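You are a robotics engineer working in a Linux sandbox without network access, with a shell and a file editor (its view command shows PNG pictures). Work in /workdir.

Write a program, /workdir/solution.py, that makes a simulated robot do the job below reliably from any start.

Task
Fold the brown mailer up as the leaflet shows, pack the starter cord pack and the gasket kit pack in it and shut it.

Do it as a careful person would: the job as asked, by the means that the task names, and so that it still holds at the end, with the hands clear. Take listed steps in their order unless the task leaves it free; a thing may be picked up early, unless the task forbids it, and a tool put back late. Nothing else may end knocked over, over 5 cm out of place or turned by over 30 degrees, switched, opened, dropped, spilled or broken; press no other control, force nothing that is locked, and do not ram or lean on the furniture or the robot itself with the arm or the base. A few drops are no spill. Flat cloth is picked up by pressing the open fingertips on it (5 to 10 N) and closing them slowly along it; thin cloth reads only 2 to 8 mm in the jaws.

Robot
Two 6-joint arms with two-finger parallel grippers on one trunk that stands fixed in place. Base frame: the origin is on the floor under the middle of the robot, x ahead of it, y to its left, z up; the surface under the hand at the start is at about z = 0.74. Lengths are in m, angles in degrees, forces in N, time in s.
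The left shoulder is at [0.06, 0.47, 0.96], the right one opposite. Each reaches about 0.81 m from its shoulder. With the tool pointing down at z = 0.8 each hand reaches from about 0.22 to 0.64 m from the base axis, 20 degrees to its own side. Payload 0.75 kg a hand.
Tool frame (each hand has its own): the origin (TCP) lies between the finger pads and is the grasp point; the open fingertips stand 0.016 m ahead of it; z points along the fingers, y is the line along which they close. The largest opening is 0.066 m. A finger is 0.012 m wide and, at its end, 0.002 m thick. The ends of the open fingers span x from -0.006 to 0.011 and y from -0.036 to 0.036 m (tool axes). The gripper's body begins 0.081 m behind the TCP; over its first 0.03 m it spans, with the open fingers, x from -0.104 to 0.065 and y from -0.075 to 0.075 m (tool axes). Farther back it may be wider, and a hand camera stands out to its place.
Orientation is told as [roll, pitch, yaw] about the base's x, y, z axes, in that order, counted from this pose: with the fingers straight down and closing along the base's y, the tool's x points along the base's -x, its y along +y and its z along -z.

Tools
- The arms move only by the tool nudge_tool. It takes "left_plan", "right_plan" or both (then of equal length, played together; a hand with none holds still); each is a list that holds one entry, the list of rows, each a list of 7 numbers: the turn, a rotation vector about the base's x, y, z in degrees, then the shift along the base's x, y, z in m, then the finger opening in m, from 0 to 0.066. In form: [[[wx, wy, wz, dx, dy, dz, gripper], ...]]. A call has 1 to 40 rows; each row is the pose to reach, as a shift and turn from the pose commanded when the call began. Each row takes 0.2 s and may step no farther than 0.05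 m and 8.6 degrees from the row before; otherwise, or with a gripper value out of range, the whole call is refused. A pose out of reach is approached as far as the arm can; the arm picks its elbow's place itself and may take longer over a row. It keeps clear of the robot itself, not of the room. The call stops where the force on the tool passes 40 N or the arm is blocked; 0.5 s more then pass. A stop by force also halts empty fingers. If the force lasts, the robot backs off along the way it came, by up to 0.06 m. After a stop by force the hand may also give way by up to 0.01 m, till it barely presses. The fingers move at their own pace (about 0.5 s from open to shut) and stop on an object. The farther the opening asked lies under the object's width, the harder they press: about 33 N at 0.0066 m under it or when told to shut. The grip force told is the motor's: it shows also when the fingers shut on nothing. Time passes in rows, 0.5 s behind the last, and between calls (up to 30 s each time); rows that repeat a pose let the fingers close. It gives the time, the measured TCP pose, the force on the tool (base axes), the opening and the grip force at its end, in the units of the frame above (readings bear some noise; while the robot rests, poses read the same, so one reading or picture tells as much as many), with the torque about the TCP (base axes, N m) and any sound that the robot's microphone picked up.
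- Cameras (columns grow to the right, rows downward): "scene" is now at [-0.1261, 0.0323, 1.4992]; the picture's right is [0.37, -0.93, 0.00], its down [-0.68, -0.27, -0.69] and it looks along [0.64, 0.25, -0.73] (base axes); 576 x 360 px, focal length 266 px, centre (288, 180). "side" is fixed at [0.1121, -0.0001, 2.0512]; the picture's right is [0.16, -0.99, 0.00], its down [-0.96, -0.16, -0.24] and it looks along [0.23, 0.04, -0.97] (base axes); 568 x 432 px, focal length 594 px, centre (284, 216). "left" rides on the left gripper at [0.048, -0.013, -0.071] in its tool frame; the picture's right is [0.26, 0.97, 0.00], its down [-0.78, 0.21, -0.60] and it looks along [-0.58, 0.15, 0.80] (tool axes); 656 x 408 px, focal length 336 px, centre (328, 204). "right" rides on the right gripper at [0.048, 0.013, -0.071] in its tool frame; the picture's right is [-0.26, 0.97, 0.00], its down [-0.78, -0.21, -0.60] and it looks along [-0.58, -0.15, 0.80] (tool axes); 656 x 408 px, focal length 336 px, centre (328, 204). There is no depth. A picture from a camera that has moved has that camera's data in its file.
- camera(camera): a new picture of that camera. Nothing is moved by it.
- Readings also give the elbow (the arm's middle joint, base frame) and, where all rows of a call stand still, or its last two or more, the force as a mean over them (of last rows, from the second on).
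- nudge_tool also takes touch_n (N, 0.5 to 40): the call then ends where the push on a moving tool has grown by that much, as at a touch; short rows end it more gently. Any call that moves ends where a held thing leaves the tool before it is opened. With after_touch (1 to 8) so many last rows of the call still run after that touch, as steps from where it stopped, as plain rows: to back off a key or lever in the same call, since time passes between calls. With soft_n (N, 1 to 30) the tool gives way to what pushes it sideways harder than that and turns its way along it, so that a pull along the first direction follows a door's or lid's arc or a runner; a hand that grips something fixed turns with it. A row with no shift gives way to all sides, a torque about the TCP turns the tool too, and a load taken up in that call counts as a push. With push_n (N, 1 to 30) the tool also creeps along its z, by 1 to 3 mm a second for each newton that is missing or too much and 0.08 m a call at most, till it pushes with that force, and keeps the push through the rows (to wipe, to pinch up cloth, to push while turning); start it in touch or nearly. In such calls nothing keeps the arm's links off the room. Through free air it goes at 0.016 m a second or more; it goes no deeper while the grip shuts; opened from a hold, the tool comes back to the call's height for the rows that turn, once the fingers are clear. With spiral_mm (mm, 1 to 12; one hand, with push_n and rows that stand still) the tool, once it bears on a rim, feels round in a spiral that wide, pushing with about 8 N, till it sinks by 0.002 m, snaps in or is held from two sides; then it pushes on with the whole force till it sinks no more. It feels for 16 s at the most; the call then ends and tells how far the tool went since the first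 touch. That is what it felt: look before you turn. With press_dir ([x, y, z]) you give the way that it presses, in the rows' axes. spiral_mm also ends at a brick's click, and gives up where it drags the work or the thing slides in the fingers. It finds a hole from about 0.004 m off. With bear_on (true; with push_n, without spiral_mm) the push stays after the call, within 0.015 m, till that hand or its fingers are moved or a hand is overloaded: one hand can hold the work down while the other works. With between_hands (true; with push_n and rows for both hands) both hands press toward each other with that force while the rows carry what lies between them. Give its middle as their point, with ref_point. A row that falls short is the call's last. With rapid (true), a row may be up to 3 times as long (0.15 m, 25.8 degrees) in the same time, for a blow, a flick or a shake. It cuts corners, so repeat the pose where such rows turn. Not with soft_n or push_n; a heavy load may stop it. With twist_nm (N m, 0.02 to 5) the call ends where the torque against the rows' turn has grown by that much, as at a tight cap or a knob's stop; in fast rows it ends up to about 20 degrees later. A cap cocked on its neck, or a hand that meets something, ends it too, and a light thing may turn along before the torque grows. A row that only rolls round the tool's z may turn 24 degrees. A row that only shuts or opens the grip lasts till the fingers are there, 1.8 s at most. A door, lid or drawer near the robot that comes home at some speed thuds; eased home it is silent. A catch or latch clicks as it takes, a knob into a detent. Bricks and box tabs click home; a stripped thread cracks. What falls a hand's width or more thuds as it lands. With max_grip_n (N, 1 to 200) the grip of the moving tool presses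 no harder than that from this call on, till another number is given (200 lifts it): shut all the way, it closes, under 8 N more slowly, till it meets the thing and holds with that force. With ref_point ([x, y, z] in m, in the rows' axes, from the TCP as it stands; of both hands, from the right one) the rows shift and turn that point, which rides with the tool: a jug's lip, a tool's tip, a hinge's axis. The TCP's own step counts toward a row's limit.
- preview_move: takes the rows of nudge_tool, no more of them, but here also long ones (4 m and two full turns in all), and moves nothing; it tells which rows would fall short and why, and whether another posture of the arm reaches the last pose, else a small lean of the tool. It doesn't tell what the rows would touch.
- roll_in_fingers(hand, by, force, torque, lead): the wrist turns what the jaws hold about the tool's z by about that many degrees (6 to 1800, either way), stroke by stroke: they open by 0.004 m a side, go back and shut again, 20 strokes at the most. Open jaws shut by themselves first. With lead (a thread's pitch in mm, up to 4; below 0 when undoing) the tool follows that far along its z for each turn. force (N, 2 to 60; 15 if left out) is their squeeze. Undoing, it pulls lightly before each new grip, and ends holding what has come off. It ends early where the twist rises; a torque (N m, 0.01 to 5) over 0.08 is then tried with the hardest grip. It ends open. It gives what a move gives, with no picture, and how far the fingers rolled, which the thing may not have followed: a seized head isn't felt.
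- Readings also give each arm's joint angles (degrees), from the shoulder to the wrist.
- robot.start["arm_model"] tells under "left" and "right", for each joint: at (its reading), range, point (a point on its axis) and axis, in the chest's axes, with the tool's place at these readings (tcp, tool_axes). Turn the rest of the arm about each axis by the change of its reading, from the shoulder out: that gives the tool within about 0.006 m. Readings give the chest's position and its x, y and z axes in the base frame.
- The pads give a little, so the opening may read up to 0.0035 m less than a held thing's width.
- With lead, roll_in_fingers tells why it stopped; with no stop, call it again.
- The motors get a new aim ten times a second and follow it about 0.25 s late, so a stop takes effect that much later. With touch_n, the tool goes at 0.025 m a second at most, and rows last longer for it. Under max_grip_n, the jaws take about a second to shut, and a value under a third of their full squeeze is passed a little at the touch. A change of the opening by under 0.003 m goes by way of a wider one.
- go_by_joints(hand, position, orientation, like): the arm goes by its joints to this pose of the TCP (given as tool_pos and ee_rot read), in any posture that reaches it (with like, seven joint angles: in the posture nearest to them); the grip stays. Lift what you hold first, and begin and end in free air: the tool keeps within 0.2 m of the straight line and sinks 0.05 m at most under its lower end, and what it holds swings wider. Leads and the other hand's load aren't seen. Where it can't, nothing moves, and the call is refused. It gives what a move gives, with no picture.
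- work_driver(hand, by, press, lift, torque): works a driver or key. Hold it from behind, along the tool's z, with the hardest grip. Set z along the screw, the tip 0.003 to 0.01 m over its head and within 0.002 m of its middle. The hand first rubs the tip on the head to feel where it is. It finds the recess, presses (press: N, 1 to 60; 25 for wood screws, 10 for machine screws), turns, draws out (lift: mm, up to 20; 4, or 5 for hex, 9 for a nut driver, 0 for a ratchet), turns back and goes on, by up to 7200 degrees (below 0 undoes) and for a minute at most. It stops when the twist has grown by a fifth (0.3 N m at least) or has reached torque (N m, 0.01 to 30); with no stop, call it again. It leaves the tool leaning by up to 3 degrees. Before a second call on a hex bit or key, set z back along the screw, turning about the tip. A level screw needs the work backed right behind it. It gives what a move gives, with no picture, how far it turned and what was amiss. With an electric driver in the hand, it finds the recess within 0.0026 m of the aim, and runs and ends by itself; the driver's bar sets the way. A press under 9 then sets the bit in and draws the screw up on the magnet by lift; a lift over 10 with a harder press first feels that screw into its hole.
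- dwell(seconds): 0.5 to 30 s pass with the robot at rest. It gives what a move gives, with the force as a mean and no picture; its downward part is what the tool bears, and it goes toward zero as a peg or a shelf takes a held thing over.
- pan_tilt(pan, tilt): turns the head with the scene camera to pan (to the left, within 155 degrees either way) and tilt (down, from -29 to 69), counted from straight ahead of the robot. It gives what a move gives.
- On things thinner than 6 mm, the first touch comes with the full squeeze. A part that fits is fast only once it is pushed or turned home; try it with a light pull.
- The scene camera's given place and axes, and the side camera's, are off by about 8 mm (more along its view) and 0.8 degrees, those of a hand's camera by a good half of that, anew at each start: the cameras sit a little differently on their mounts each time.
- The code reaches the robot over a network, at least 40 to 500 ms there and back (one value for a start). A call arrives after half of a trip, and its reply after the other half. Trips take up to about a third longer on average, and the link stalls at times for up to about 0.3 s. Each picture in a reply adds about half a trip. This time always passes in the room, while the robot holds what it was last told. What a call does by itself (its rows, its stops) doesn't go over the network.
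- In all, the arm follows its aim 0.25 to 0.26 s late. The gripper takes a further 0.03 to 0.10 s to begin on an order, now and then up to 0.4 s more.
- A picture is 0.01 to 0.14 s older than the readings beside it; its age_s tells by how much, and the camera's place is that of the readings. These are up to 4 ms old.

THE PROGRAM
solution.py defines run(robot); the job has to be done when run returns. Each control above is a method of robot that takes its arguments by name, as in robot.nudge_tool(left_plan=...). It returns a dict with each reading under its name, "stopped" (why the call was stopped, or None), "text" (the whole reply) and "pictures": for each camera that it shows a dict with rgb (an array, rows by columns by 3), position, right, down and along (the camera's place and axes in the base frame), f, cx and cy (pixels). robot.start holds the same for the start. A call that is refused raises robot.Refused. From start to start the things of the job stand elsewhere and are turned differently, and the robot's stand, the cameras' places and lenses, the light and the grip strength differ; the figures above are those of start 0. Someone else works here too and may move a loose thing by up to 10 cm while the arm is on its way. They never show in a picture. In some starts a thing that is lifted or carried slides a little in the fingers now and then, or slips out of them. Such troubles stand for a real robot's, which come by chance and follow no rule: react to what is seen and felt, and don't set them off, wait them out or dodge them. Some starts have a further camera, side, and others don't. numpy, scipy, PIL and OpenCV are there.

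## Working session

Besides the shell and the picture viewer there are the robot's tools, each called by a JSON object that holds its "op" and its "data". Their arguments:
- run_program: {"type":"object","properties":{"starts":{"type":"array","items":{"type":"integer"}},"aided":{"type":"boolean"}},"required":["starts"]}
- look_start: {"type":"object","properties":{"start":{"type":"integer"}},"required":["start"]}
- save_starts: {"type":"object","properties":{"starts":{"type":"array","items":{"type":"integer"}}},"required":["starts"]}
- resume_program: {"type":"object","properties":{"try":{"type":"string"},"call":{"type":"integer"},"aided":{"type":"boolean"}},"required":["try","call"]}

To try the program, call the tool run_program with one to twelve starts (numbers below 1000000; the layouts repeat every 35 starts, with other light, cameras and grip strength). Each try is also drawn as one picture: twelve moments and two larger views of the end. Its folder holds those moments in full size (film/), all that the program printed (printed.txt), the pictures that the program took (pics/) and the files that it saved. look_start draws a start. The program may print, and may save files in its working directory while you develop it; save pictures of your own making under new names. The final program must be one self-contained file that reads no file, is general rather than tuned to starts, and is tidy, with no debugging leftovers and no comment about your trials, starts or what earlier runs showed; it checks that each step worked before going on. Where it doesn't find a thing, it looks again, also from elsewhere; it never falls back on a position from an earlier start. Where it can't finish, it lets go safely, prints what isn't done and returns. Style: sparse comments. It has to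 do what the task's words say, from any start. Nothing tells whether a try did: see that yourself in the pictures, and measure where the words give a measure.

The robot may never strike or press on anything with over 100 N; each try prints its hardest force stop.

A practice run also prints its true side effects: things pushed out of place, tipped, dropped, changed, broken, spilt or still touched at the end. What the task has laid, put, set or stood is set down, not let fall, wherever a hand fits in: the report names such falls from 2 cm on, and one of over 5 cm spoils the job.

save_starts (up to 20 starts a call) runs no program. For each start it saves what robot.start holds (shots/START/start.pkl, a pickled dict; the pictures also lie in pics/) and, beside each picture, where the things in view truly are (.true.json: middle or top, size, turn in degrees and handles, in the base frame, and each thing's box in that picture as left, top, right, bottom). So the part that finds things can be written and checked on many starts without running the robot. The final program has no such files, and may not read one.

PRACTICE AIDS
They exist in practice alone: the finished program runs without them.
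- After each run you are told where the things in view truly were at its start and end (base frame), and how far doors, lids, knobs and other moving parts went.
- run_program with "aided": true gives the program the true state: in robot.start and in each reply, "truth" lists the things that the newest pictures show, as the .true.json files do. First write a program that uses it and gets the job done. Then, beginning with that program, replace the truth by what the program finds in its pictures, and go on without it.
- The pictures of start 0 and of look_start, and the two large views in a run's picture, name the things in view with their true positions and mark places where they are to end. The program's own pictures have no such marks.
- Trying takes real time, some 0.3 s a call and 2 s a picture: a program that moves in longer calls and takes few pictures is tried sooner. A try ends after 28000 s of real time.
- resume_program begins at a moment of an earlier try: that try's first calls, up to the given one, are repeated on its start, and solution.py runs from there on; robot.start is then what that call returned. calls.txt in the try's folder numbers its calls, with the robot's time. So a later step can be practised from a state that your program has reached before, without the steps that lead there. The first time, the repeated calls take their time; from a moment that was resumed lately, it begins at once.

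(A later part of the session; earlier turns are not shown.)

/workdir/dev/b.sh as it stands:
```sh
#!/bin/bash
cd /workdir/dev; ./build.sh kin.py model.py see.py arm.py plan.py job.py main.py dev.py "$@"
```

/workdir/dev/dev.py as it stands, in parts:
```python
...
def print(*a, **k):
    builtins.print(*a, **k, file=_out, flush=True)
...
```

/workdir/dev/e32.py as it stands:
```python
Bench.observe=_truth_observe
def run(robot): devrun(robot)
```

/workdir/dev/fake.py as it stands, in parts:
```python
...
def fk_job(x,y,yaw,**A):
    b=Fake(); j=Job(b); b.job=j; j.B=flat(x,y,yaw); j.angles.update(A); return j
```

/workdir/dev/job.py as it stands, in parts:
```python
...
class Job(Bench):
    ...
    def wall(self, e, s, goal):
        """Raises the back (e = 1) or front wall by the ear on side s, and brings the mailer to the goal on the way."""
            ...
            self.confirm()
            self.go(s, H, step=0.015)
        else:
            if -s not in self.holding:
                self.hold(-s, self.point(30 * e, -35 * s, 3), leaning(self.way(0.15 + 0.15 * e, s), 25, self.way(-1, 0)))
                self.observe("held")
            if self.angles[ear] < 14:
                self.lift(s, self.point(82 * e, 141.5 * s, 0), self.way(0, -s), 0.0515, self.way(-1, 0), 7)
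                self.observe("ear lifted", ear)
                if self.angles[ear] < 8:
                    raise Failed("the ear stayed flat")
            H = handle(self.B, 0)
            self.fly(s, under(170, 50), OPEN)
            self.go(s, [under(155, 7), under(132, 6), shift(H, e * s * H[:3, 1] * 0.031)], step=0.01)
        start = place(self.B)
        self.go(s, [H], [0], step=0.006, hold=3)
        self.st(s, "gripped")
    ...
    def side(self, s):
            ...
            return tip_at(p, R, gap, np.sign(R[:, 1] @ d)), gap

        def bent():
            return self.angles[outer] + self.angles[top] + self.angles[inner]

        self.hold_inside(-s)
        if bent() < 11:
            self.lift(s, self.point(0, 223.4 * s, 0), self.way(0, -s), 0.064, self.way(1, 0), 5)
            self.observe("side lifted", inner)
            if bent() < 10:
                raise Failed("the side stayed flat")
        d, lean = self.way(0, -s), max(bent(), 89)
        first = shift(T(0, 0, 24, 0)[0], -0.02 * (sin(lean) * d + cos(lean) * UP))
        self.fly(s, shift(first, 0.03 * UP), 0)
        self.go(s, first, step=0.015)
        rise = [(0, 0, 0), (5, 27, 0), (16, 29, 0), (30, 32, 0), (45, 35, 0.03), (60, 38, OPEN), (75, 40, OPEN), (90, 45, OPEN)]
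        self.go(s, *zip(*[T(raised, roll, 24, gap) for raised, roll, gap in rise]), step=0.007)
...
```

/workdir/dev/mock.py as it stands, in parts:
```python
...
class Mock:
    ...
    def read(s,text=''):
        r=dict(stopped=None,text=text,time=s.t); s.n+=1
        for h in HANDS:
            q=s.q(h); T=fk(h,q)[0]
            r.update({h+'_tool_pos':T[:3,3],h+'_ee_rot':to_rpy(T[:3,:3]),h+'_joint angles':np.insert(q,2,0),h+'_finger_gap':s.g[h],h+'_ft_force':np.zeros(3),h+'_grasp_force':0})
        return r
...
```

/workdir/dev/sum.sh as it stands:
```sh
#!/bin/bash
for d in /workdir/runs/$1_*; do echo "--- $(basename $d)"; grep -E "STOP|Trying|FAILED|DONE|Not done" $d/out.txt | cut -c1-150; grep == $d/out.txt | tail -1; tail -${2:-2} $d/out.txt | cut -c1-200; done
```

```bash
cd /workdir/dev; python3 - <<'E'
s=open('job.py').read()
s=s.replace('''                self.observe("ear lifted", ear)''','''                self.angles[ear] = 21
                self.observe("ear lifted", ear)''')
s=s.replace('''            self.observe("side lifted", inner)''','''            self.angles.update({top: 2, inner: 14})
            self.observe("side lifted", inner)''')
open('job.py','w').write(s)
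E
./b.sh e32.py; export OMP_NUM_THREADS=1; for y in 10 -25; do python3 mock.py $y; grep -E "==|Trying|FAILED|DONE|STOP" /tmp/mock/out.txt | tail -7; tail -2 /tmp/mock/out.txt; done
cat > t57.py <<'E'
from fake import *
for m in (1,-1):
  for d in ((0,0,0),(-.01,0,0),(-.004,-.004*m,0),(0,.012*m,5*m)):
    j=fk_job(*(np.array([.335,.02*m,35*m])+d)); print('front',m,d); j.wall(-1,-m,np.array([.34,.02*m,35*m]))
E
python3 t57.py
```

```text
mock 487 calls 775 s sim, 39 s real
== #296 6 roll the left side t=514
== #320 7 roll the right side t=556
== #358 8 pack the starter cord t=613
== #387 9 pack the gasket kit t=646
== #413 10 crease the tuck flap t=671
== #431 11 shut the lid t=703
DONE 774.7999999999995
#486 OBS after (380,-2,2) lid=90 tuck=88 wingL=89 wingR=89
DONE 774.7999999999995
mock 521 calls 813 s sim, 40 s real
== #314 6 roll the left side t=538
== #338 7 roll the right side t=581
== #376 8 pack the starter cord t=638
== #421 9 pack the gasket kit t=683
== #447 10 crease the tuck flap t=709
== #465 11 shut the lid t=741
DONE 812.9999999999994
#520 OBS after (381,-3,-1) lid=90 tuck=88 wingL=89 wingR=89
DONE 812.9999999999994
front 1 (0, 0, 0)
   pushed  lq5 14..76
   front  lq5 15..80
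front 1 (-0.01, 0, 0)
   pushed  lq5 14..76
   front  lq5 14..80
front 1 (-0.004, -0.004, 0)
   pushed  lq5 14..77
front 1 (0, 0.012, 5)
   pushed  lq5 14..76
front -1 (0, 0, 0)
   pushed  rq5 14..76
   front  rq5 15..80
front -1 (-0.01, 0, 0)
   pushed  rq5 14..76
   front  rq5 14..80
front -1 (-0.004, 0.004, 0)
   pushed  rq5 14..77
front -1 (0, -0.012, -5)
   pushed  rq5 14..76
```

{"op": "run_program", "data": {"starts": [8,15,1,10,17,12,20,31], "aided": true}}

```text
start 8: the program ran to its end; ended at 1134 s after 538 calls; force stops 0; side effects: none; picture: runs/065_start8/film.png
truly, at the start (base frame, m): brown mailer middle [0.357, 0.003, 0.741], turned -51.0 degrees; starter cord pack middle [0.529, 0.333, 0.749], turned -154.0 degrees; brown mailer inside top [0.36, 0.006, 0.743], turned -51.0 degrees; gasket kit pack middle [0.384, -0.287, 0.749], turned -1.0 degrees; brown mailer right front ear middle [0.361, -0.141, 0.741], turned to -0.0 degrees (shut 90.0, open 0.0); brown mailer front wall middle [0.288, -0.051, 0.741], turned to 0.0 degrees (shut 90.0, open 0.0); brown mailer left back ear middle [0.353, 0.147, 0.741], turned to 0.0 degrees (shut 90.0, open 0.0); brown mailer right outer wall middle [0.435, -0.094, 0.741], turned to -0.0 degrees (shut 90.0, open 0.0); brown mailer left outer wall middle [0.279, 0.101, 0.741], turned to -0.0 degrees (shut 90.0, open 0.0); brown mailer left wall top middle [0.257, 0.128, 0.741], turned to 0.0 degrees (shut 90.0, open 0.0); brown mailer right wall top middle [0.457, -0.121, 0.741], turned to 0.0 degrees (shut 90.0, open 0.0); brown mailer left inner wall middle [0.235, 0.155, 0.741], turned to 0.0 degrees (shut 90.0, open 0.0); brown mailer back wall middle [0.426, 0.058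, 0.741], turned to -0.0 degrees (shut 90.0, open 0.0); brown mailer left lid wing middle [0.427, 0.195, 0.741], turned to 0.0 degrees (shut 90.0, open 0.0); brown mailer right inner wall middle [0.478, -0.148, 0.741], turned to 0.0 degrees (shut 90.0, open 0.0); brown mailer left front ear middle [0.217, 0.039, 0.741], turned to -0.0 degrees (shut 90.0, open 0.0)
truly, at the end (base frame, m): brown mailer middle [0.398, -0.003, 0.741], turned -90.0 degrees; starter cord pack middle [0.4, 0.031, 0.752], turned -180.0 degrees; brown mailer inside top [0.402, -0.003, 0.743], turned -90.0 degrees; gasket kit pack middle [0.399, -0.034, 0.752], turned 1.0 degrees; brown mailer right wall top middle [0.398, -0.093, 0.805], turned to 80.0 degrees (shut 90.0, open 0.0); brown mailer left wall top middle [0.398, 0.087, 0.805], turned to 79.6 degrees (shut 90.0, open 0.0); brown mailer right front ear middle [0.365, -0.093, 0.773], turned to 89.5 degrees (shut 90.0, open 0.0); brown mailer right outer wall middle [0.398, -0.097, 0.773], turned to 89.6 degrees (shut 90.0, open 0.0); brown mailer left front ear middle [0.364, 0.087, 0.773], turned to 89.5 degrees (shut 90.0, open 0.0); brown mailer left outer wall middle [0.398, 0.09, 0.773], turned to 89.6 degrees (shut 90.0, open 0.0); brown mailer right lid wing middle [0.402, -0.085, 0.779], turned to 89.0 degrees (shut 90.0, open 0.0); brown mailer right inner wall middle [0.398, -0.089, 0.775], turned to 99.2 degrees (shut 90.0, open 0.0); brown mailer left lid wing middle [0.402, 0.079, 0.779], turned to 89.0 degrees (shut 90.0, open 0.0); brown mailer left inner wall middle [0.398, 0.083, 0.775], turned to 99.7 degrees (shut 90.0, open 0.0); brown mailer right back ear middle [0.43, -0.093, 0.772], turned to 89.5 degrees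 (shut 90.0, open 0.0); brown mailer left back ear middle [0.43, 0.087, 0.772], turned to 89.5 degrees (shut 90.0, open 0.0)
truly, parts that move: brown mailer right front ear turns from 90 (shut) to 0 (open) degrees: -0 at the start, -26.5 to 154.3 on the way, 89.5 at the end; brown mailer front wall turns from 90 (shut) to 0 (open) degrees: 0 at the start, 0 to 145.3 on the way, 86.4 at the end; brown mailer left back ear turns from 90 (shut) to 0 (open) degrees: 0 at the start, -23.5 to 155.1 on the way, 89.5 at the end; brown mailer right outer wall turns from 90 (shut) to 0 (open) degrees: -0 at the start, -0 to 90 on the way, 89.6 at the end; brown mailer left outer wall turns from 90 (shut) to 0 (open) degrees: -0 at the start, -0 to 90 on the way, 89.6 at the end; brown mailer left wall top turns from 90 (shut) to 0 (open) degrees: 0 at the start, 0 to 95.2 on the way, 79.6 at the end; brown mailer right wall top turns from 90 (shut) to 0 (open) degrees: 0 at the start, -0.1 to 94.8 on the way, 80 at the end; brown mailer left inner wall turns from 90 (shut) to 0 (open) degrees: 0 at the start, 0 to 111.9 on the way, 99.7 at the end

start 15: the program ran to its end; ended at 946 s after 444 calls; force stops 4, the hardest at 40 N; side effects: mailer right side is still touched; mailer left roll is still touched; mailer left inner is still touched; mailer right front ear is still touched; picture: runs/065_start15/film.png
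truly, at the start (base frame, m): brown mailer middle [0.295, 0.172, 0.741], turned -102.0 degrees; starter cord pack middle [0.457, 0.436, 0.749], turned -151.0 degrees; brown mailer inside top [0.299, 0.171, 0.743], turned -102.0 degrees; gasket kit pack middle [0.466, -0.096, 0.749], turned 81.0 degrees; brown mailer right outer wall middle [0.269, 0.049, 0.741], turned to -0.0 degrees (shut 90.0, open 0.0); brown mailer right wall top middle [0.262, 0.015, 0.741], turned to 0.0 degrees (shut 90.0, open 0.0); brown mailer right inner wall middle [0.254, -0.018, 0.741], turned to 0.0 degrees (shut 90.0, open 0.0); brown mailer right back ear middle [0.356, 0.041, 0.741], turned to 0.0 degrees (shut 90.0, open 0.0); brown mailer right front ear middle [0.186, 0.077, 0.741], turned to -0.0 degrees (shut 90.0, open 0.0); brown mailer right lid wing middle [0.444, 0.032, 0.741], turned to 0.0 degrees (shut 90.0, open 0.0); brown mailer back wall middle [0.381, 0.153, 0.741], turned to -0.0 degrees (shut 90.0, open 0.0); brown mailer left inner wall middle [0.335, 0.362, 0.741], turned to 0.0 degrees (shut 90.0, open 0.0); brown mailer front wall middle [0.209, 0.19, 0.741], turned to 0.0 degrees (shut 90.0, open 0.0); brown mailer left wall top middle [0.328, 0.328, 0.741], turned to 0.0 degrees (shut 90.0, open 0.0); brown mailer lid middle [0.466, 0.135, 0.741], turned to -0.0 degrees (shut 90.0, open 0.0); brown mailer left outer wall middle [0.321, 0.294, 0.741], turned to -0.0 degrees (shut 90.0, open 0.0)
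truly, at the end (base frame, m): brown mailer middle [0.343, 0.061, 0.824], turned -77.0 degrees; starter cord pack middle [0.457, 0.436, 0.749], turned -151.0 degrees; brown mailer inside top [0.347, 0.061, 0.824], turned -77.0 degrees; gasket kit pack middle [0.529, -0.293, 0.749], turned -179.0 degrees; brown mailer left outer wall middle [0.327, 0.133, 0.925], turned to 3.6 degrees (shut 90.0, open 0.0); brown mailer left inner wall middle [0.332, 0.127, 0.942], turned to 136.6 degrees (shut 90.0, open 0.0); brown mailer right outer wall middle [0.367, -0.023, 0.749], turned to 52.6 degrees (shut 90.0, open 0.0); brown mailer right wall top middle [0.381, -0.056, 0.749], turned to 0.8 degrees (shut 90.0, open 0.0); brown mailer left wall top middle [0.323, 0.152, 0.954], turned to 14.7 degrees (shut 90.0, open 0.0); brown mailer right front ear middle [0.328, -0.041, 0.774], turned to 71.0 degrees (shut 90.0, open 0.0); brown mailer right back ear middle [0.409, -0.005, 0.763], turned to 73.6 degrees (shut 90.0, open 0.0); brown mailer left front ear middle [0.304, 0.07, 0.923], turned to 91.6 degrees (shut 90.0, open 0.0); brown mailer left back ear middle [0.384, 0.104, 0.911], turned to 92.4 degrees (shut 90.0, open 0.0); brown mailer right inner wall middle [0.394, -0.087, 0.75], turned to 1.0 degrees (shut 90.0, open 0.0); brown mailer front wall middle [0.291, 0.014, 0.85], turned to 67.4 degrees (shut 90.0, open 0.0); brown mailer back wall middle [0.415, 0.065, 0.833], turned to 71.5 degrees (shut 90.0, open 0.0)
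truly, parts that move: brown mailer right outer wall turns from 90 (shut) to 0 (open) degrees: -0 at the start, -0.1 to 52.6 on the way, 52.6 at the end; brown mailer right wall top turns from 90 (shut) to 0 (open) degrees: 0 at the start, -0.2 to 4.7 on the way, 0.8 at the end; brown mailer right inner wall turns from 90 (shut) to 0 (open) degrees: 0 at the start, -0.1 to 4.2 on the way, 1 at the end; brown mailer right back ear turns from 90 (shut) to 0 (open) degrees: 0 at the start, -25.7 to 155.6 on the way, 73.6 at the end; brown mailer right front ear turns from 90 (shut) to 0 (open) degrees: -0 at the start, -19.9 to 148.9 on the way, 71 at the end; brown mailer right lid wing turns from 90 (shut) to 0 (open) degrees: 0 at the start, -1 to 0.3 on the way, -1 at the end; brown mailer back wall turns from 90 (shut) to 0 (open) degrees: -0 at the start, -0 to 146 on the way, 71.5 at the end; brown mailer left inner wall turns from 90 (shut) to 0 (open) degrees: 0 at the start, 0 to 136.6 on the way, 136.6 at the end

start 1: the program ran to its end; ended at 771 s after 408 calls; force stops 3, the hardest at 40 N; side effects: mailer is still touched; picture: runs/065_start1/film.png
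truly, at the start (base frame, m): brown mailer middle [0.288, -0.07, 0.741], turned -105.0 degrees; starter cord pack middle [0.418, 0.347, 0.749], turned -73.0 degrees; brown mailer inside top [0.292, -0.071, 0.743], turned -105.0 degrees; gasket kit pack middle [0.406, -0.336, 0.749], turned -106.0 degrees; brown mailer left wall top middle [0.329, 0.084, 0.741], turned to 0.0 degrees (shut 90.0, open 0.0); brown mailer left outer wall middle [0.32, 0.051, 0.741], turned to -0.0 degrees (shut 90.0, open 0.0); brown mailer left inner wall middle [0.338, 0.117, 0.741], turned to 0.0 degrees (shut 90.0, open 0.0); brown mailer left back ear middle [0.401, 0.019, 0.741], turned to 0.0 degrees (shut 90.0, open 0.0); brown mailer left front ear middle [0.234, 0.063, 0.741], turned to -0.0 degrees (shut 90.0, open 0.0); brown mailer left lid wing middle [0.484, -0.013, 0.741], turned to 0.0 degrees (shut 90.0, open 0.0); brown mailer back wall middle [0.373, -0.093, 0.741], turned to -0.0 degrees (shut 90.0, open 0.0); brown mailer front wall middle [0.203, -0.048, 0.741], turned to 0.0 degrees (shut 90.0, open 0.0); brown mailer right back ear middle [0.342, -0.204, 0.741], turned to 0.0 degrees (shut 90.0, open 0.0); brown mailer right outer wall middle [0.256, -0.191, 0.741], turned to -0.0 degrees (shut 90.0, open 0.0); brown mailer right wall top middle [0.247, -0.225, 0.741], turned to 0.0 degrees (shut 90.0, open 0.0); brown mailer lid middle [0.457, -0.115, 0.741], turned to -0.0 degrees (shut 90.0, open 0.0)
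truly, at the end (base frame, m): brown mailer middle [0.378, 0.013, 0.741], turned -82.0 degrees; starter cord pack middle [0.416, 0.404, 0.749], turned -180.0 degrees; brown mailer inside top [0.382, 0.013, 0.743], turned -82.0 degrees; gasket kit pack middle [0.532, -0.334, 0.749], turned 0.0 degrees; brown mailer front wall middle [0.32, 0.005, 0.773], turned to 86.7 degrees (shut 90.0, open 0.0); brown mailer right front ear middle [0.357, -0.081, 0.773], turned to 88.9 degrees (shut 90.0, open 0.0); brown mailer right back ear middle [0.424, -0.072, 0.774], turned to 90.4 degrees (shut 90.0, open 0.0); brown mailer back wall middle [0.437, 0.021, 0.773], turned to 84.8 degrees (shut 90.0, open 0.0); brown mailer right outer wall middle [0.395, -0.111, 0.742], turned to 0.3 degrees (shut 90.0, open 0.0); brown mailer right wall top middle [0.4, -0.146, 0.742], turned to 0.1 degrees (shut 90.0, open 0.0); brown mailer left front ear middle [0.333, 0.098, 0.773], turned to 87.2 degrees (shut 90.0, open 0.0); brown mailer lid middle [0.445, 0.022, 0.859], turned to -0.0 degrees (shut 90.0, open 0.0); brown mailer left back ear middle [0.399, 0.108, 0.774], turned to 86.8 degrees (shut 90.0, open 0.0); brown mailer right lid wing middle [0.459, -0.083, 0.859], turned to 0.4 degrees (shut 90.0, open 0.0); brown mailer left outer wall middle [0.363, 0.125, 0.766], turned to 51.5 degrees (shut 90.0, open 0.0); brown mailer right inner wall middle [0.405, -0.18, 0.742], turned to -0.0 degrees (shut 90.0, open 0.0)
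truly, parts that move: brown mailer left wall top turns from 90 (shut) to 0 (open) degrees: 0 at the start, -1.7 to 60.5 on the way, 5.4 at the end; brown mailer left outer wall turns from 90 (shut) to 0 (open) degrees: -0 at the start, -0 to 90.4 on the way, 51.5 at the end; brown mailer left inner wall turns from 90 (shut) to 0 (open) degrees: 0 at the start, 0 to 135.6 on the way, 76 at the end; brown mailer left back ear turns from 90 (shut) to 0 (open) degrees: 0 at the start, -23.2 to 156 on the way, 86.8 at the end; brown mailer left front ear turns from 90 (shut) to 0 (open) degrees: -0 at the start, -26.2 to 151.4 on the way, 87.2 at the end; brown mailer left lid wing turns from 90 (shut) to 0 (open) degrees: 0 at the start, 0 to 0.6 on the way, 0.4 at the end; brown mailer back wall turns from 90 (shut) to 0 (open) degrees: -0 at the start, -0 to 146.2 on the way, 84.8 at the end; brown mailer front wall turns from 90 (shut) to 0 (open) degrees: 0 at the start, 0 to 145.6 on the way, 86.7 at the end

start 10: the program ran to its end; ended at 908 s after 484 calls; force stops 2, the hardest at 40 N; side effects: none; picture: runs/065_start10/film.png
truly, at the start (base frame, m): brown mailer middle [0.358, 0.099, 0.741], turned -89.0 degrees; starter cord pack middle [0.381, 0.411, 0.749], turned 150.0 degrees; brown mailer inside top [0.362, 0.099, 0.743], turned -89.0 degrees; gasket kit pack middle [0.405, -0.231, 0.749], turned -14.0 degrees; brown mailer left inner wall middle [0.353, 0.293, 0.741], turned to 0.0 degrees (shut 90.0, open 0.0); brown mailer left wall top middle [0.354, 0.258, 0.741], turned to 0.0 degrees (shut 90.0, open 0.0); brown mailer left outer wall middle [0.355, 0.224, 0.741], turned to -0.0 degrees (shut 90.0, open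 0.0); brown mailer left back ear middle [0.442, 0.216, 0.741], turned to 0.0 degrees (shut 90.0, open 0.0); brown mailer left front ear middle [0.269, 0.211, 0.741], turned to -0.0 degrees (shut 90.0, open 0.0); brown mailer left lid wing middle [0.53, 0.208, 0.741], turned to 0.0 degrees (shut 90.0, open 0.0); brown mailer back wall middle [0.446, 0.101, 0.741], turned to -0.0 degrees (shut 90.0, open 0.0); brown mailer front wall middle [0.27, 0.096, 0.741], turned to 0.0 degrees (shut 90.0, open 0.0); brown mailer lid middle [0.532, 0.103, 0.741], turned to -0.0 degrees (shut 90.0, open 0.0); brown mailer right front ear middle [0.274, -0.018, 0.741], turned to -0.0 degrees (shut 90.0, open 0.0); brown mailer right outer wall middle [0.361, -0.026, 0.741], turned to -0.0 degrees (shut 90.0, open 0.0); brown mailer right wall top middle [0.362, -0.061, 0.741], turned to 0.0 degrees (shut 90.0, open 0.0)
truly, at the end (base frame, m): brown mailer middle [0.419, -0.017, 0.741], turned -85.0 degrees; starter cord pack middle [0.381, 0.411, 0.749], turned 150.0 degrees; brown mailer inside top [0.423, -0.017, 0.743], turned -85.0 degrees; gasket kit pack middle [0.524, -0.302, 0.749], turned 179.0 degrees; brown mailer front wall middle [0.36, -0.023, 0.773], turned to 85.5 degrees (shut 90.0, open 0.0); brown mailer right front ear middle [0.394, -0.111, 0.774], turned to 86.3 degrees (shut 90.0, open 0.0); brown mailer left front ear middle [0.376, 0.07, 0.774], turned to 88.8 degrees (shut 90.0, open 0.0); brown mailer left inner wall middle [0.408, 0.094, 0.817], turned to 75.9 degrees (shut 90.0, open 0.0); brown mailer lid middle [0.486, -0.011, 0.859], turned to -0.3 degrees (shut 90.0, open 0.0); brown mailer right back ear middle [0.461, -0.103, 0.774], turned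 to 91.7 degrees (shut 90.0, open 0.0); brown mailer back wall middle [0.478, -0.011, 0.773], turned to 84.6 degrees (shut 90.0, open 0.0); brown mailer left outer wall middle [0.408, 0.095, 0.766], turned to 51.8 degrees (shut 90.0, open 0.0); brown mailer left back ear middle [0.444, 0.075, 0.774], turned to 92.7 degrees (shut 90.0, open 0.0); brown mailer left wall top middle [0.406, 0.116, 0.794], turned to 11.1 degrees (shut 90.0, open 0.0); brown mailer tuck flap middle [0.494, -0.01, 0.941], turned to -0.0 degrees (shut 90.0, open 0.0); brown mailer right lid wing middle [0.496, -0.115, 0.859], turned to 0.8 degrees (shut 90.0, open 0.0)
truly, parts that move: brown mailer left inner wall turns from 90 (shut) to 0 (open) degrees: 0 at the start, 0 to 134.5 on the way, 75.9 at the end; brown mailer left wall top turns from 90 (shut) to 0 (open) degrees: 0 at the start, -7.3 to 60.6 on the way, 11.1 at the end; brown mailer left outer wall turns from 90 (shut) to 0 (open) degrees: -0 at the start, -0 to 91 on the way, 51.8 at the end; brown mailer left back ear turns from 90 (shut) to 0 (open) degrees: 0 at the start, -24.6 to 157.5 on the way, 92.7 at the end; brown mailer left front ear turns from 90 (shut) to 0 (open) degrees: -0 at the start, -20.4 to 151.3 on the way, 88.8 at the end; brown mailer left lid wing turns from 90 (shut) to 0 (open) degrees: 0 at the start, -1.9 to 0.2 on the way, -1.4 at the end; brown mailer back wall turns from 90 (shut) to 0 (open) degrees: -0 at the start, -0 to 145.2 on the way, 84.6 at the end; brown mailer front wall turns from 90 (shut) to 0 (open) degrees: 0 at the start, 0 to 145.4 on the way, 85.5 at the end

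start 17: the program ran to its end; ended at 972 s after 476 calls; force stops 2, the hardest at 40 N; side effects: mailer is still touched; picture: runs/065_start17/film.png
truly, at the start (base frame, m): brown mailer middle [0.292, -0.048, 0.741], turned -87.0 degrees; starter cord pack middle [0.353, 0.34, 0.749], turned 175.0 degrees; brown mailer inside top [0.296, -0.048, 0.743], turned -87.0 degrees; gasket kit pack middle [0.443, -0.237, 0.749], turned -179.0 degrees; brown mailer right outer wall middle [0.299, -0.173, 0.741], turned to -0.0 degrees (shut 90.0, open 0.0); brown mailer right back ear middle [0.385, -0.158, 0.741], turned to 0.0 degrees (shut 90.0, open 0.0); brown mailer right wall top middle [0.301, -0.207, 0.741], turned to 0.0 degrees (shut 90.0, open 0.0); brown mailer right inner wall middle [0.303, -0.242, 0.741], turned to 0.0 degrees (shut 90.0, open 0.0); brown mailer right front ear middle [0.212, -0.167, 0.741], turned to -0.0 degrees (shut 90.0, open 0.0); brown mailer back wall middle [0.38, -0.043, 0.741], turned to -0.0 degrees (shut 90.0, open 0.0); brown mailer front wall middle [0.205, -0.053, 0.741], turned to 0.0 degrees (shut 90.0, open 0.0); brown mailer right lid wing middle [0.473, -0.143, 0.741], turned to 0.0 degrees (shut 90.0, open 0.0); brown mailer left wall top middle [0.283, 0.112, 0.741], turned to 0.0 degrees (shut 90.0, open 0.0); brown mailer left inner wall middle [0.281, 0.146, 0.741], turned to 0.0 degrees (shut 90.0, open 0.0); brown mailer lid middle [0.466, -0.038, 0.741], turned to -0.0 degrees (shut 90.0, open 0.0); brown mailer left outer wall middle [0.285, 0.077, 0.741], turned to -0.0 degrees (shut 90.0, open 0.0)
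truly, at the end (base frame, m): brown mailer middle [0.376, 0.001, 0.741], turned -95.0 degrees; starter cord pack middle [0.35, 0.403, 0.749], turned 0.0 degrees; brown mailer inside top [0.38, 0.0, 0.743], turned -95.0 degrees; gasket kit pack middle [0.522, -0.295, 0.749], turned -1.0 degrees; brown mailer front wall middle [0.321, 0.006, 0.773], turned to 91.1 degrees (shut 90.0, open 0.0); brown mailer left inner wall middle [0.384, 0.087, 0.775], turned to 100.8 degrees (shut 90.0, open 0.0); brown mailer left front ear middle [0.354, 0.093, 0.771], turned to 89.5 degrees (shut 90.0, open 0.0); brown mailer left outer wall middle [0.385, 0.094, 0.773], turned to 89.7 degrees (shut 90.0, open 0.0); brown mailer left back ear middle [0.416, 0.088, 0.771], turned to 89.5 degrees (shut 90.0, open 0.0); brown mailer left wall top middle [0.385, 0.091, 0.805], turned to 78.5 degrees (shut 90.0, open 0.0); brown mailer back wall middle [0.432, -0.004, 0.773], turned to 90.6 degrees (shut 90.0, open 0.0); brown mailer right front ear middle [0.337, -0.087, 0.771], turned to 88.3 degrees (shut 90.0, open 0.0); brown mailer lid middle [0.431, -0.004, 0.859], turned to -0.3 degrees (shut 90.0, open 0.0); brown mailer right back ear middle [0.399, -0.092, 0.771], turned to 88.4 degrees (shut 90.0, open 0.0); brown mailer left lid wing middle [0.441, 0.1, 0.86], turned to 0.1 degrees (shut 90.0, open 0.0); brown mailer right outer wall middle [0.366, -0.112, 0.766], turned to 49.8 degrees (shut 90.0, open 0.0)
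truly, parts that move: brown mailer right outer wall turns from 90 (shut) to 0 (open) degrees: -0 at the start, -0 to 90.4 on the way, 49.8 at the end; brown mailer right back ear turns from 90 (shut) to 0 (open) degrees: 0 at the start, -16.6 to 155.3 on the way, 88.4 at the end; brown mailer right wall top turns from 90 (shut) to 0 (open) degrees: 0 at the start, -1.3 to 60.6 on the way, -0.7 at the end; brown mailer right inner wall turns from 90 (shut) to 0 (open) degrees: 0 at the start, -0.3 to 133.5 on the way, 75.5 at the end; brown mailer right front ear turns from 90 (shut) to 0 (open) degrees: -0 at the start, -24.5 to 150.9 on the way, 88.3 at the end; brown mailer back wall turns from 90 (shut) to 0 (open) degrees: -0 at the start, -0 to 143.7 on the way, 90.6 at the end; brown mailer front wall turns from 90 (shut) to 0 (open) degrees: 0 at the start, 0 to 144 on the way, 91.1 at the end; brown mailer right lid wing turns from 90 (shut) to 0 (open) degrees: 0 at the start, 0 to 1.3 on the way, 0.5 at the end

start 12: the program ran to its end; ended at 738 s after 426 calls; force stops 2, the hardest at 40 N; side effects: none; picture: runs/065_start12/film.png
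truly, at the start (base frame, m): brown mailer middle [0.304, 0.128, 0.741], turned -60.0 degrees; starter cord pack middle [0.411, 0.549, 0.749], turned 107.0 degrees; brown mailer inside top [0.308, 0.13, 0.743], turned -60.0 degrees; gasket kit pack middle [0.516, -0.208, 0.749], turned 25.0 degrees; brown mailer left back ear middle [0.321, 0.271, 0.741], turned to 0.0 degrees (shut 90.0, open 0.0); brown mailer left lid wing middle [0.403, 0.307, 0.741], turned to 0.0 degrees (shut 90.0, open 0.0); brown mailer left inner wall middle [0.207, 0.296, 0.741], turned to 0.0 degrees (shut 90.0, open 0.0); brown mailer left wall top middle [0.224, 0.266, 0.741], turned to 0.0 degrees (shut 90.0, open 0.0); brown mailer left outer wall middle [0.242, 0.236, 0.741], turned to -0.0 degrees (shut 90.0, open 0.0); brown mailer back wall middle [0.381, 0.173, 0.741], turned to -0.0 degrees (shut 90.0, open 0.0); brown mailer lid middle [0.455, 0.216, 0.741], turned to -0.0 degrees (shut 90.0, open 0.0); brown mailer left front ear middle [0.172, 0.184, 0.741], turned to -0.0 degrees (shut 90.0, open 0.0); brown mailer tuck flap middle [0.527, 0.258, 0.741], turned to -0.0 degrees (shut 90.0, open 0.0); brown mailer front wall middle [0.229, 0.084, 0.741], turned to 0.0 degrees (shut 90.0, open 0.0); brown mailer right lid wing middle [0.509, 0.125, 0.741], turned to 0.0 degrees (shut 90.0, open 0.0); brown mailer right back ear middle [0.437, 0.072, 0.741], turned to 0.0 degrees (shut 90.0, open 0.0)
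truly, at the end (base frame, m): brown mailer middle [0.422, -0.014, 0.741], turned -88.0 degrees; starter cord pack middle [0.411, 0.549, 0.749], turned 107.0 degrees; brown mailer inside top [0.426, -0.014, 0.743], turned -88.0 degrees; gasket kit pack middle [0.527, -0.296, 0.749], turned 180.0 degrees; brown mailer front wall middle [0.363, -0.016, 0.773], turned to 84.3 degrees (shut 90.0, open 0.0); brown mailer right front ear middle [0.391, -0.106, 0.774], turned to 87.6 degrees (shut 90.0, open 0.0); brown mailer left front ear middle [0.384, 0.075, 0.774], turned to 90.2 degrees (shut 90.0, open 0.0); brown mailer lid middle [0.49, -0.011, 0.859], turned to -0.2 degrees (shut 90.0, open 0.0); brown mailer right back ear middle [0.46, -0.101, 0.774], turned to 92.1 degrees (shut 90.0, open 0.0); brown mailer back wall middle [0.482, -0.011, 0.773], turned to 84.6 degrees (shut 90.0, open 0.0); brown mailer left inner wall middle [0.418, 0.111, 0.819], turned to 67.5 degrees (shut 90.0, open 0.0); brown mailer right outer wall middle [0.427, -0.139, 0.742], turned to 0.3 degrees (shut 90.0, open 0.0); brown mailer left outer wall middle [0.418, 0.101, 0.765], turned to 46.6 degrees (shut 90.0, open 0.0); brown mailer left back ear middle [0.453, 0.077, 0.774], turned to 91.2 degrees (shut 90.0, open 0.0); brown mailer right lid wing middle [0.494, -0.116, 0.859], turned to 0.8 degrees (shut 90.0, open 0.0); brown mailer left wall top middle [0.417, 0.125, 0.79], turned to 7.0 degrees (shut 90.0, open 0.0)
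truly, parts that move: brown mailer left back ear turns from 90 (shut) to 0 (open) degrees: 0 at the start, -25.1 to 155.6 on the way, 91.2 at the end; brown mailer left lid wing turns from 90 (shut) to 0 (open) degrees: 0 at the start, -0.5 to 0.1 on the way, -0.5 at the end; brown mailer left inner wall turns from 90 (shut) to 0 (open) degrees: 0 at the start, -0.1 to 134.3 on the way, 67.5 at the end; brown mailer left wall top turns from 90 (shut) to 0 (open) degrees: 0 at the start, -6.6 to 60.6 on the way, 7 at the end; brown mailer left outer wall turns from 90 (shut) to 0 (open) degrees: -0 at the start, -0 to 91.3 on the way, 46.6 at the end; brown mailer back wall turns from 90 (shut) to 0 (open) degrees: -0 at the start, -0 to 145.6 on the way, 84.6 at the end; brown mailer lid turns from 90 (shut) to 0 (open) degrees: -0 at the start, -0.4 to 0.2 on the way, -0.2 at the end; brown mailer left front ear turns from 90 (shut) to 0 (open) degrees: -0 at the start, -18.6 to 153.8 on the way, 90.2 at the end

start 20: the program ran to its end; ended at 176 s after 87 calls; force stops 0; side effects: none; picture: runs/065_start20/film.png
truly, at the start (base frame, m): brown mailer middle [0.335, 0.236, 0.741], turned -112.0 degrees; starter cord pack middle [0.507, 0.418, 0.749], turned -91.0 degrees; brown mailer inside top [0.338, 0.234, 0.743], turned -112.0 degrees; gasket kit pack middle [0.328, -0.175, 0.749], turned 166.0 degrees; brown mailer left inner wall middle [0.407, 0.416, 0.741], turned to 0.0 degrees (shut 90.0, open 0.0); brown mailer left wall top middle [0.394, 0.384, 0.741], turned to 0.0 degrees (shut 90.0, open 0.0); brown mailer right inner wall middle [0.263, 0.056, 0.741], turned to 0.0 degrees (shut 90.0, open 0.0); brown mailer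 left front ear middle [0.297, 0.375, 0.741], turned to -0.0 degrees (shut 90.0, open 0.0); brown mailer left outer wall middle [0.381, 0.352, 0.741], turned to -0.0 degrees (shut 90.0, open 0.0); brown mailer right wall top middle [0.275, 0.087, 0.741], turned to 0.0 degrees (shut 90.0, open 0.0); brown mailer right outer wall middle [0.288, 0.12, 0.741], turned to -0.0 degrees (shut 90.0, open 0.0); brown mailer right back ear middle [0.373, 0.097, 0.741], turned to 0.0 degrees (shut 90.0, open 0.0); brown mailer left back ear middle [0.458, 0.31, 0.741], turned to 0.0 degrees (shut 90.0, open 0.0); brown mailer right front ear middle [0.212, 0.161, 0.741], turned to -0.0 degrees (shut 90.0, open 0.0); brown mailer right lid wing middle [0.458, 0.073, 0.741], turned to 0.0 degrees (shut 90.0, open 0.0); brown mailer front wall middle [0.253, 0.268, 0.741], turned to 0.0 degrees (shut 90.0, open 0.0)
truly, at the end (base frame, m): brown mailer middle [0.335, 0.236, 0.741], turned -112.0 degrees; starter cord pack middle [0.507, 0.418, 0.749], turned -91.0 degrees; brown mailer inside top [0.338, 0.234, 0.743], turned -112.0 degrees; gasket kit pack middle [0.527, -0.294, 0.749], turned 0.0 degrees; brown mailer left outer wall middle [0.381, 0.352, 0.741], turned to -0.0 degrees (shut 90.0, open 0.0); brown mailer left wall top middle [0.394, 0.384, 0.741], turned to 0.0 degrees (shut 90.0, open 0.0); brown mailer left back ear middle [0.458, 0.31, 0.741], turned to 0.0 degrees (shut 90.0, open 0.0); brown mailer left front ear middle [0.297, 0.375, 0.741], turned to -0.0 degrees (shut 90.0, open 0.0); brown mailer left inner wall middle [0.407, 0.416, 0.741], turned to 0.0 degrees (shut 90.0, open 0.0); brown mailer back wall middle [0.417, 0.203, 0.741], turned to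 -0.0 degrees (shut 90.0, open 0.0); brown mailer front wall middle [0.253, 0.268, 0.741], turned to 0.0 degrees (shut 90.0, open 0.0); brown mailer left lid wing middle [0.536, 0.269, 0.741], turned to 0.0 degrees (shut 90.0, open 0.0); brown mailer lid middle [0.497, 0.171, 0.741], turned to -0.0 degrees (shut 90.0, open 0.0); brown mailer right outer wall middle [0.288, 0.12, 0.741], turned to -0.0 degrees (shut 90.0, open 0.0); brown mailer right back ear middle [0.373, 0.097, 0.741], turned to 0.0 degrees (shut 90.0, open 0.0); brown mailer right front ear middle [0.212, 0.161, 0.741], turned to -0.0 degrees (shut 90.0, open 0.0)
truly, parts that move: brown mailer left inner wall turns from 90 (shut) to 0 (open) degrees: 0 at the start, 0 to 0 on the way, 0 at the end; brown mailer left wall top turns from 90 (shut) to 0 (open) degrees: 0 at the start, 0 to 0 on the way, 0 at the end; brown mailer right inner wall turns from 90 (shut) to 0 (open) degrees: 0 at the start, 0 to 0 on the way, 0 at the end; brown mailer left front ear turns from 90 (shut) to 0 (open) degrees: -0 at the start, -0 to -0 on the way, -0 at the end; brown mailer left outer wall turns from 90 (shut) to 0 (open) degrees: -0 at the start, -0 to -0 on the way, -0 at the end; brown mailer right wall top turns from 90 (shut) to 0 (open) degrees: 0 at the start, 0 to 0 on the way, 0 at the end; brown mailer right outer wall turns from 90 (shut) to 0 (open) degrees: -0 at the start, -0 to -0 on the way, -0 at the end; brown mailer right back ear turns from 90 (shut) to 0 (open) degrees: 0 at the start, 0 to 0 on the way, 0 at the end

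start 31: the program ran to its end; ended at 355 s after 195 calls; force stops 0; side effects: none; picture: runs/065_start31/film.png
truly, at the start (base frame, m): brown mailer middle [0.253, 0.016, 0.741], turned -73.0 degrees; starter cord pack middle [0.307, 0.353, 0.749], turned -42.0 degrees; brown mailer inside top [0.257, 0.017, 0.743], turned -73.0 degrees; gasket kit pack middle [0.477, -0.286, 0.749], turned 38.0 degrees; brown mailer right wall top middle [0.299, -0.137, 0.741], turned to 0.0 degrees (shut 90.0, open 0.0); brown mailer right outer wall middle [0.289, -0.103, 0.741], turned to -0.0 degrees (shut 90.0, open 0.0); brown mailer right inner wall middle [0.309, -0.17, 0.741], turned to 0.0 degrees (shut 90.0, open 0.0); brown mailer right back ear middle [0.369, -0.069, 0.741], turned to 0.0 degrees (shut 90.0, open 0.0); brown mailer left lid wing middle [0.39, 0.167, 0.741], turned to 0.0 degrees (shut 90.0, open 0.0); brown mailer right front ear middle [0.203, -0.119, 0.741], turned to -0.0 degrees (shut 90.0, open 0.0); brown mailer right lid wing middle [0.451, -0.034, 0.741], turned to 0.0 degrees (shut 90.0, open 0.0); brown mailer left back ear middle [0.303, 0.151, 0.741], turned to 0.0 degrees (shut 90.0, open 0.0); brown mailer back wall middle [0.338, 0.042, 0.741], turned to -0.0 degrees (shut 90.0, open 0.0); brown mailer front wall middle [0.169, -0.009, 0.741], turned to 0.0 degrees (shut 90.0, open 0.0); brown mailer lid middle [0.42, 0.066, 0.741], turned to -0.0 degrees (shut 90.0, open 0.0); brown mailer left inner wall middle [0.197, 0.202, 0.741], turned to 0.0 degrees (shut 90.0, open 0.0)
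truly, at the end (base frame, m): brown mailer middle [0.241, -0.002, 0.742], turned -74.0 degrees; starter cord pack middle [0.332, 0.4, 0.749], turned -180.0 degrees; brown mailer inside top [0.244, -0.001, 0.743], turned -74.0 degrees; gasket kit pack middle [0.52, -0.298, 0.749], turned 180.0 degrees; brown mailer right inner wall middle [0.293, -0.189, 0.742], turned to -0.0 degrees (shut 90.0, open 0.0); brown mailer left lid wing middle [0.381, 0.147, 0.742], turned to 0.0 degrees (shut 90.0, open 0.0); brown mailer right wall top middle [0.283, -0.156, 0.742], turned to -0.0 degrees (shut 90.0, open 0.0); brown mailer left back ear middle [0.293, 0.132, 0.742], turned to 0.0 degrees (shut 90.0, open 0.0); brown mailer right outer wall middle [0.274, -0.122, 0.742], turned to 0.0 degrees (shut 90.0, open 0.0); brown mailer left inner wall middle [0.188, 0.185, 0.742], turned to 0.0 degrees (shut 90.0, open 0.0); brown mailer right back ear middle [0.355, -0.089, 0.742], turned to 0.3 degrees (shut 90.0, open 0.0); brown mailer left wall top middle [0.198, 0.152, 0.741], turned to 0.0 degrees (shut 90.0, open 0.0); brown mailer right front ear middle [0.188, -0.136, 0.742], turned to 0.4 degrees (shut 90.0, open 0.0); brown mailer left outer wall middle [0.207, 0.119, 0.742], turned to -0.0 degrees (shut 90.0, open 0.0); brown mailer right lid wing middle [0.437, -0.056, 0.742], turned to 0.0 degrees (shut 90.0, open 0.0); brown mailer lid middle [0.409, 0.045, 0.742], turned to 0.0 degrees (shut 90.0, open 0.0)
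truly, parts that move: brown mailer right wall top turns from 90 (shut) to 0 (open) degrees: 0 at the start, 0 to 0 on the way, -0 at the end; brown mailer right outer wall turns from 90 (shut) to 0 (open) degrees: -0 at the start, -0 to 0.1 on the way, 0 at the end; brown mailer right inner wall turns from 90 (shut) to 0 (open) degrees: 0 at the start, 0 to 0 on the way, -0 at the end; brown mailer right back ear turns from 90 (shut) to 0 (open) degrees: 0 at the start, 0 to 0.3 on the way, 0.3 at the end; brown mailer left lid wing turns from 90 (shut) to 0 (open) degrees: 0 at the start, 0 to 0 on the way, 0 at the end; brown mailer right front ear turns from 90 (shut) to 0 (open) degrees: -0 at the start, -0 to 0.4 on the way, 0.4 at the end; brown mailer right lid wing turns from 90 (shut) to 0 (open) degrees: 0 at the start, 0 to 0 on the way, 0 at the end; brown mailer left back ear turns from 90 (shut) to 0 (open) degrees: 0 at the start, 0 to 0 on the way, 0 at the end
```

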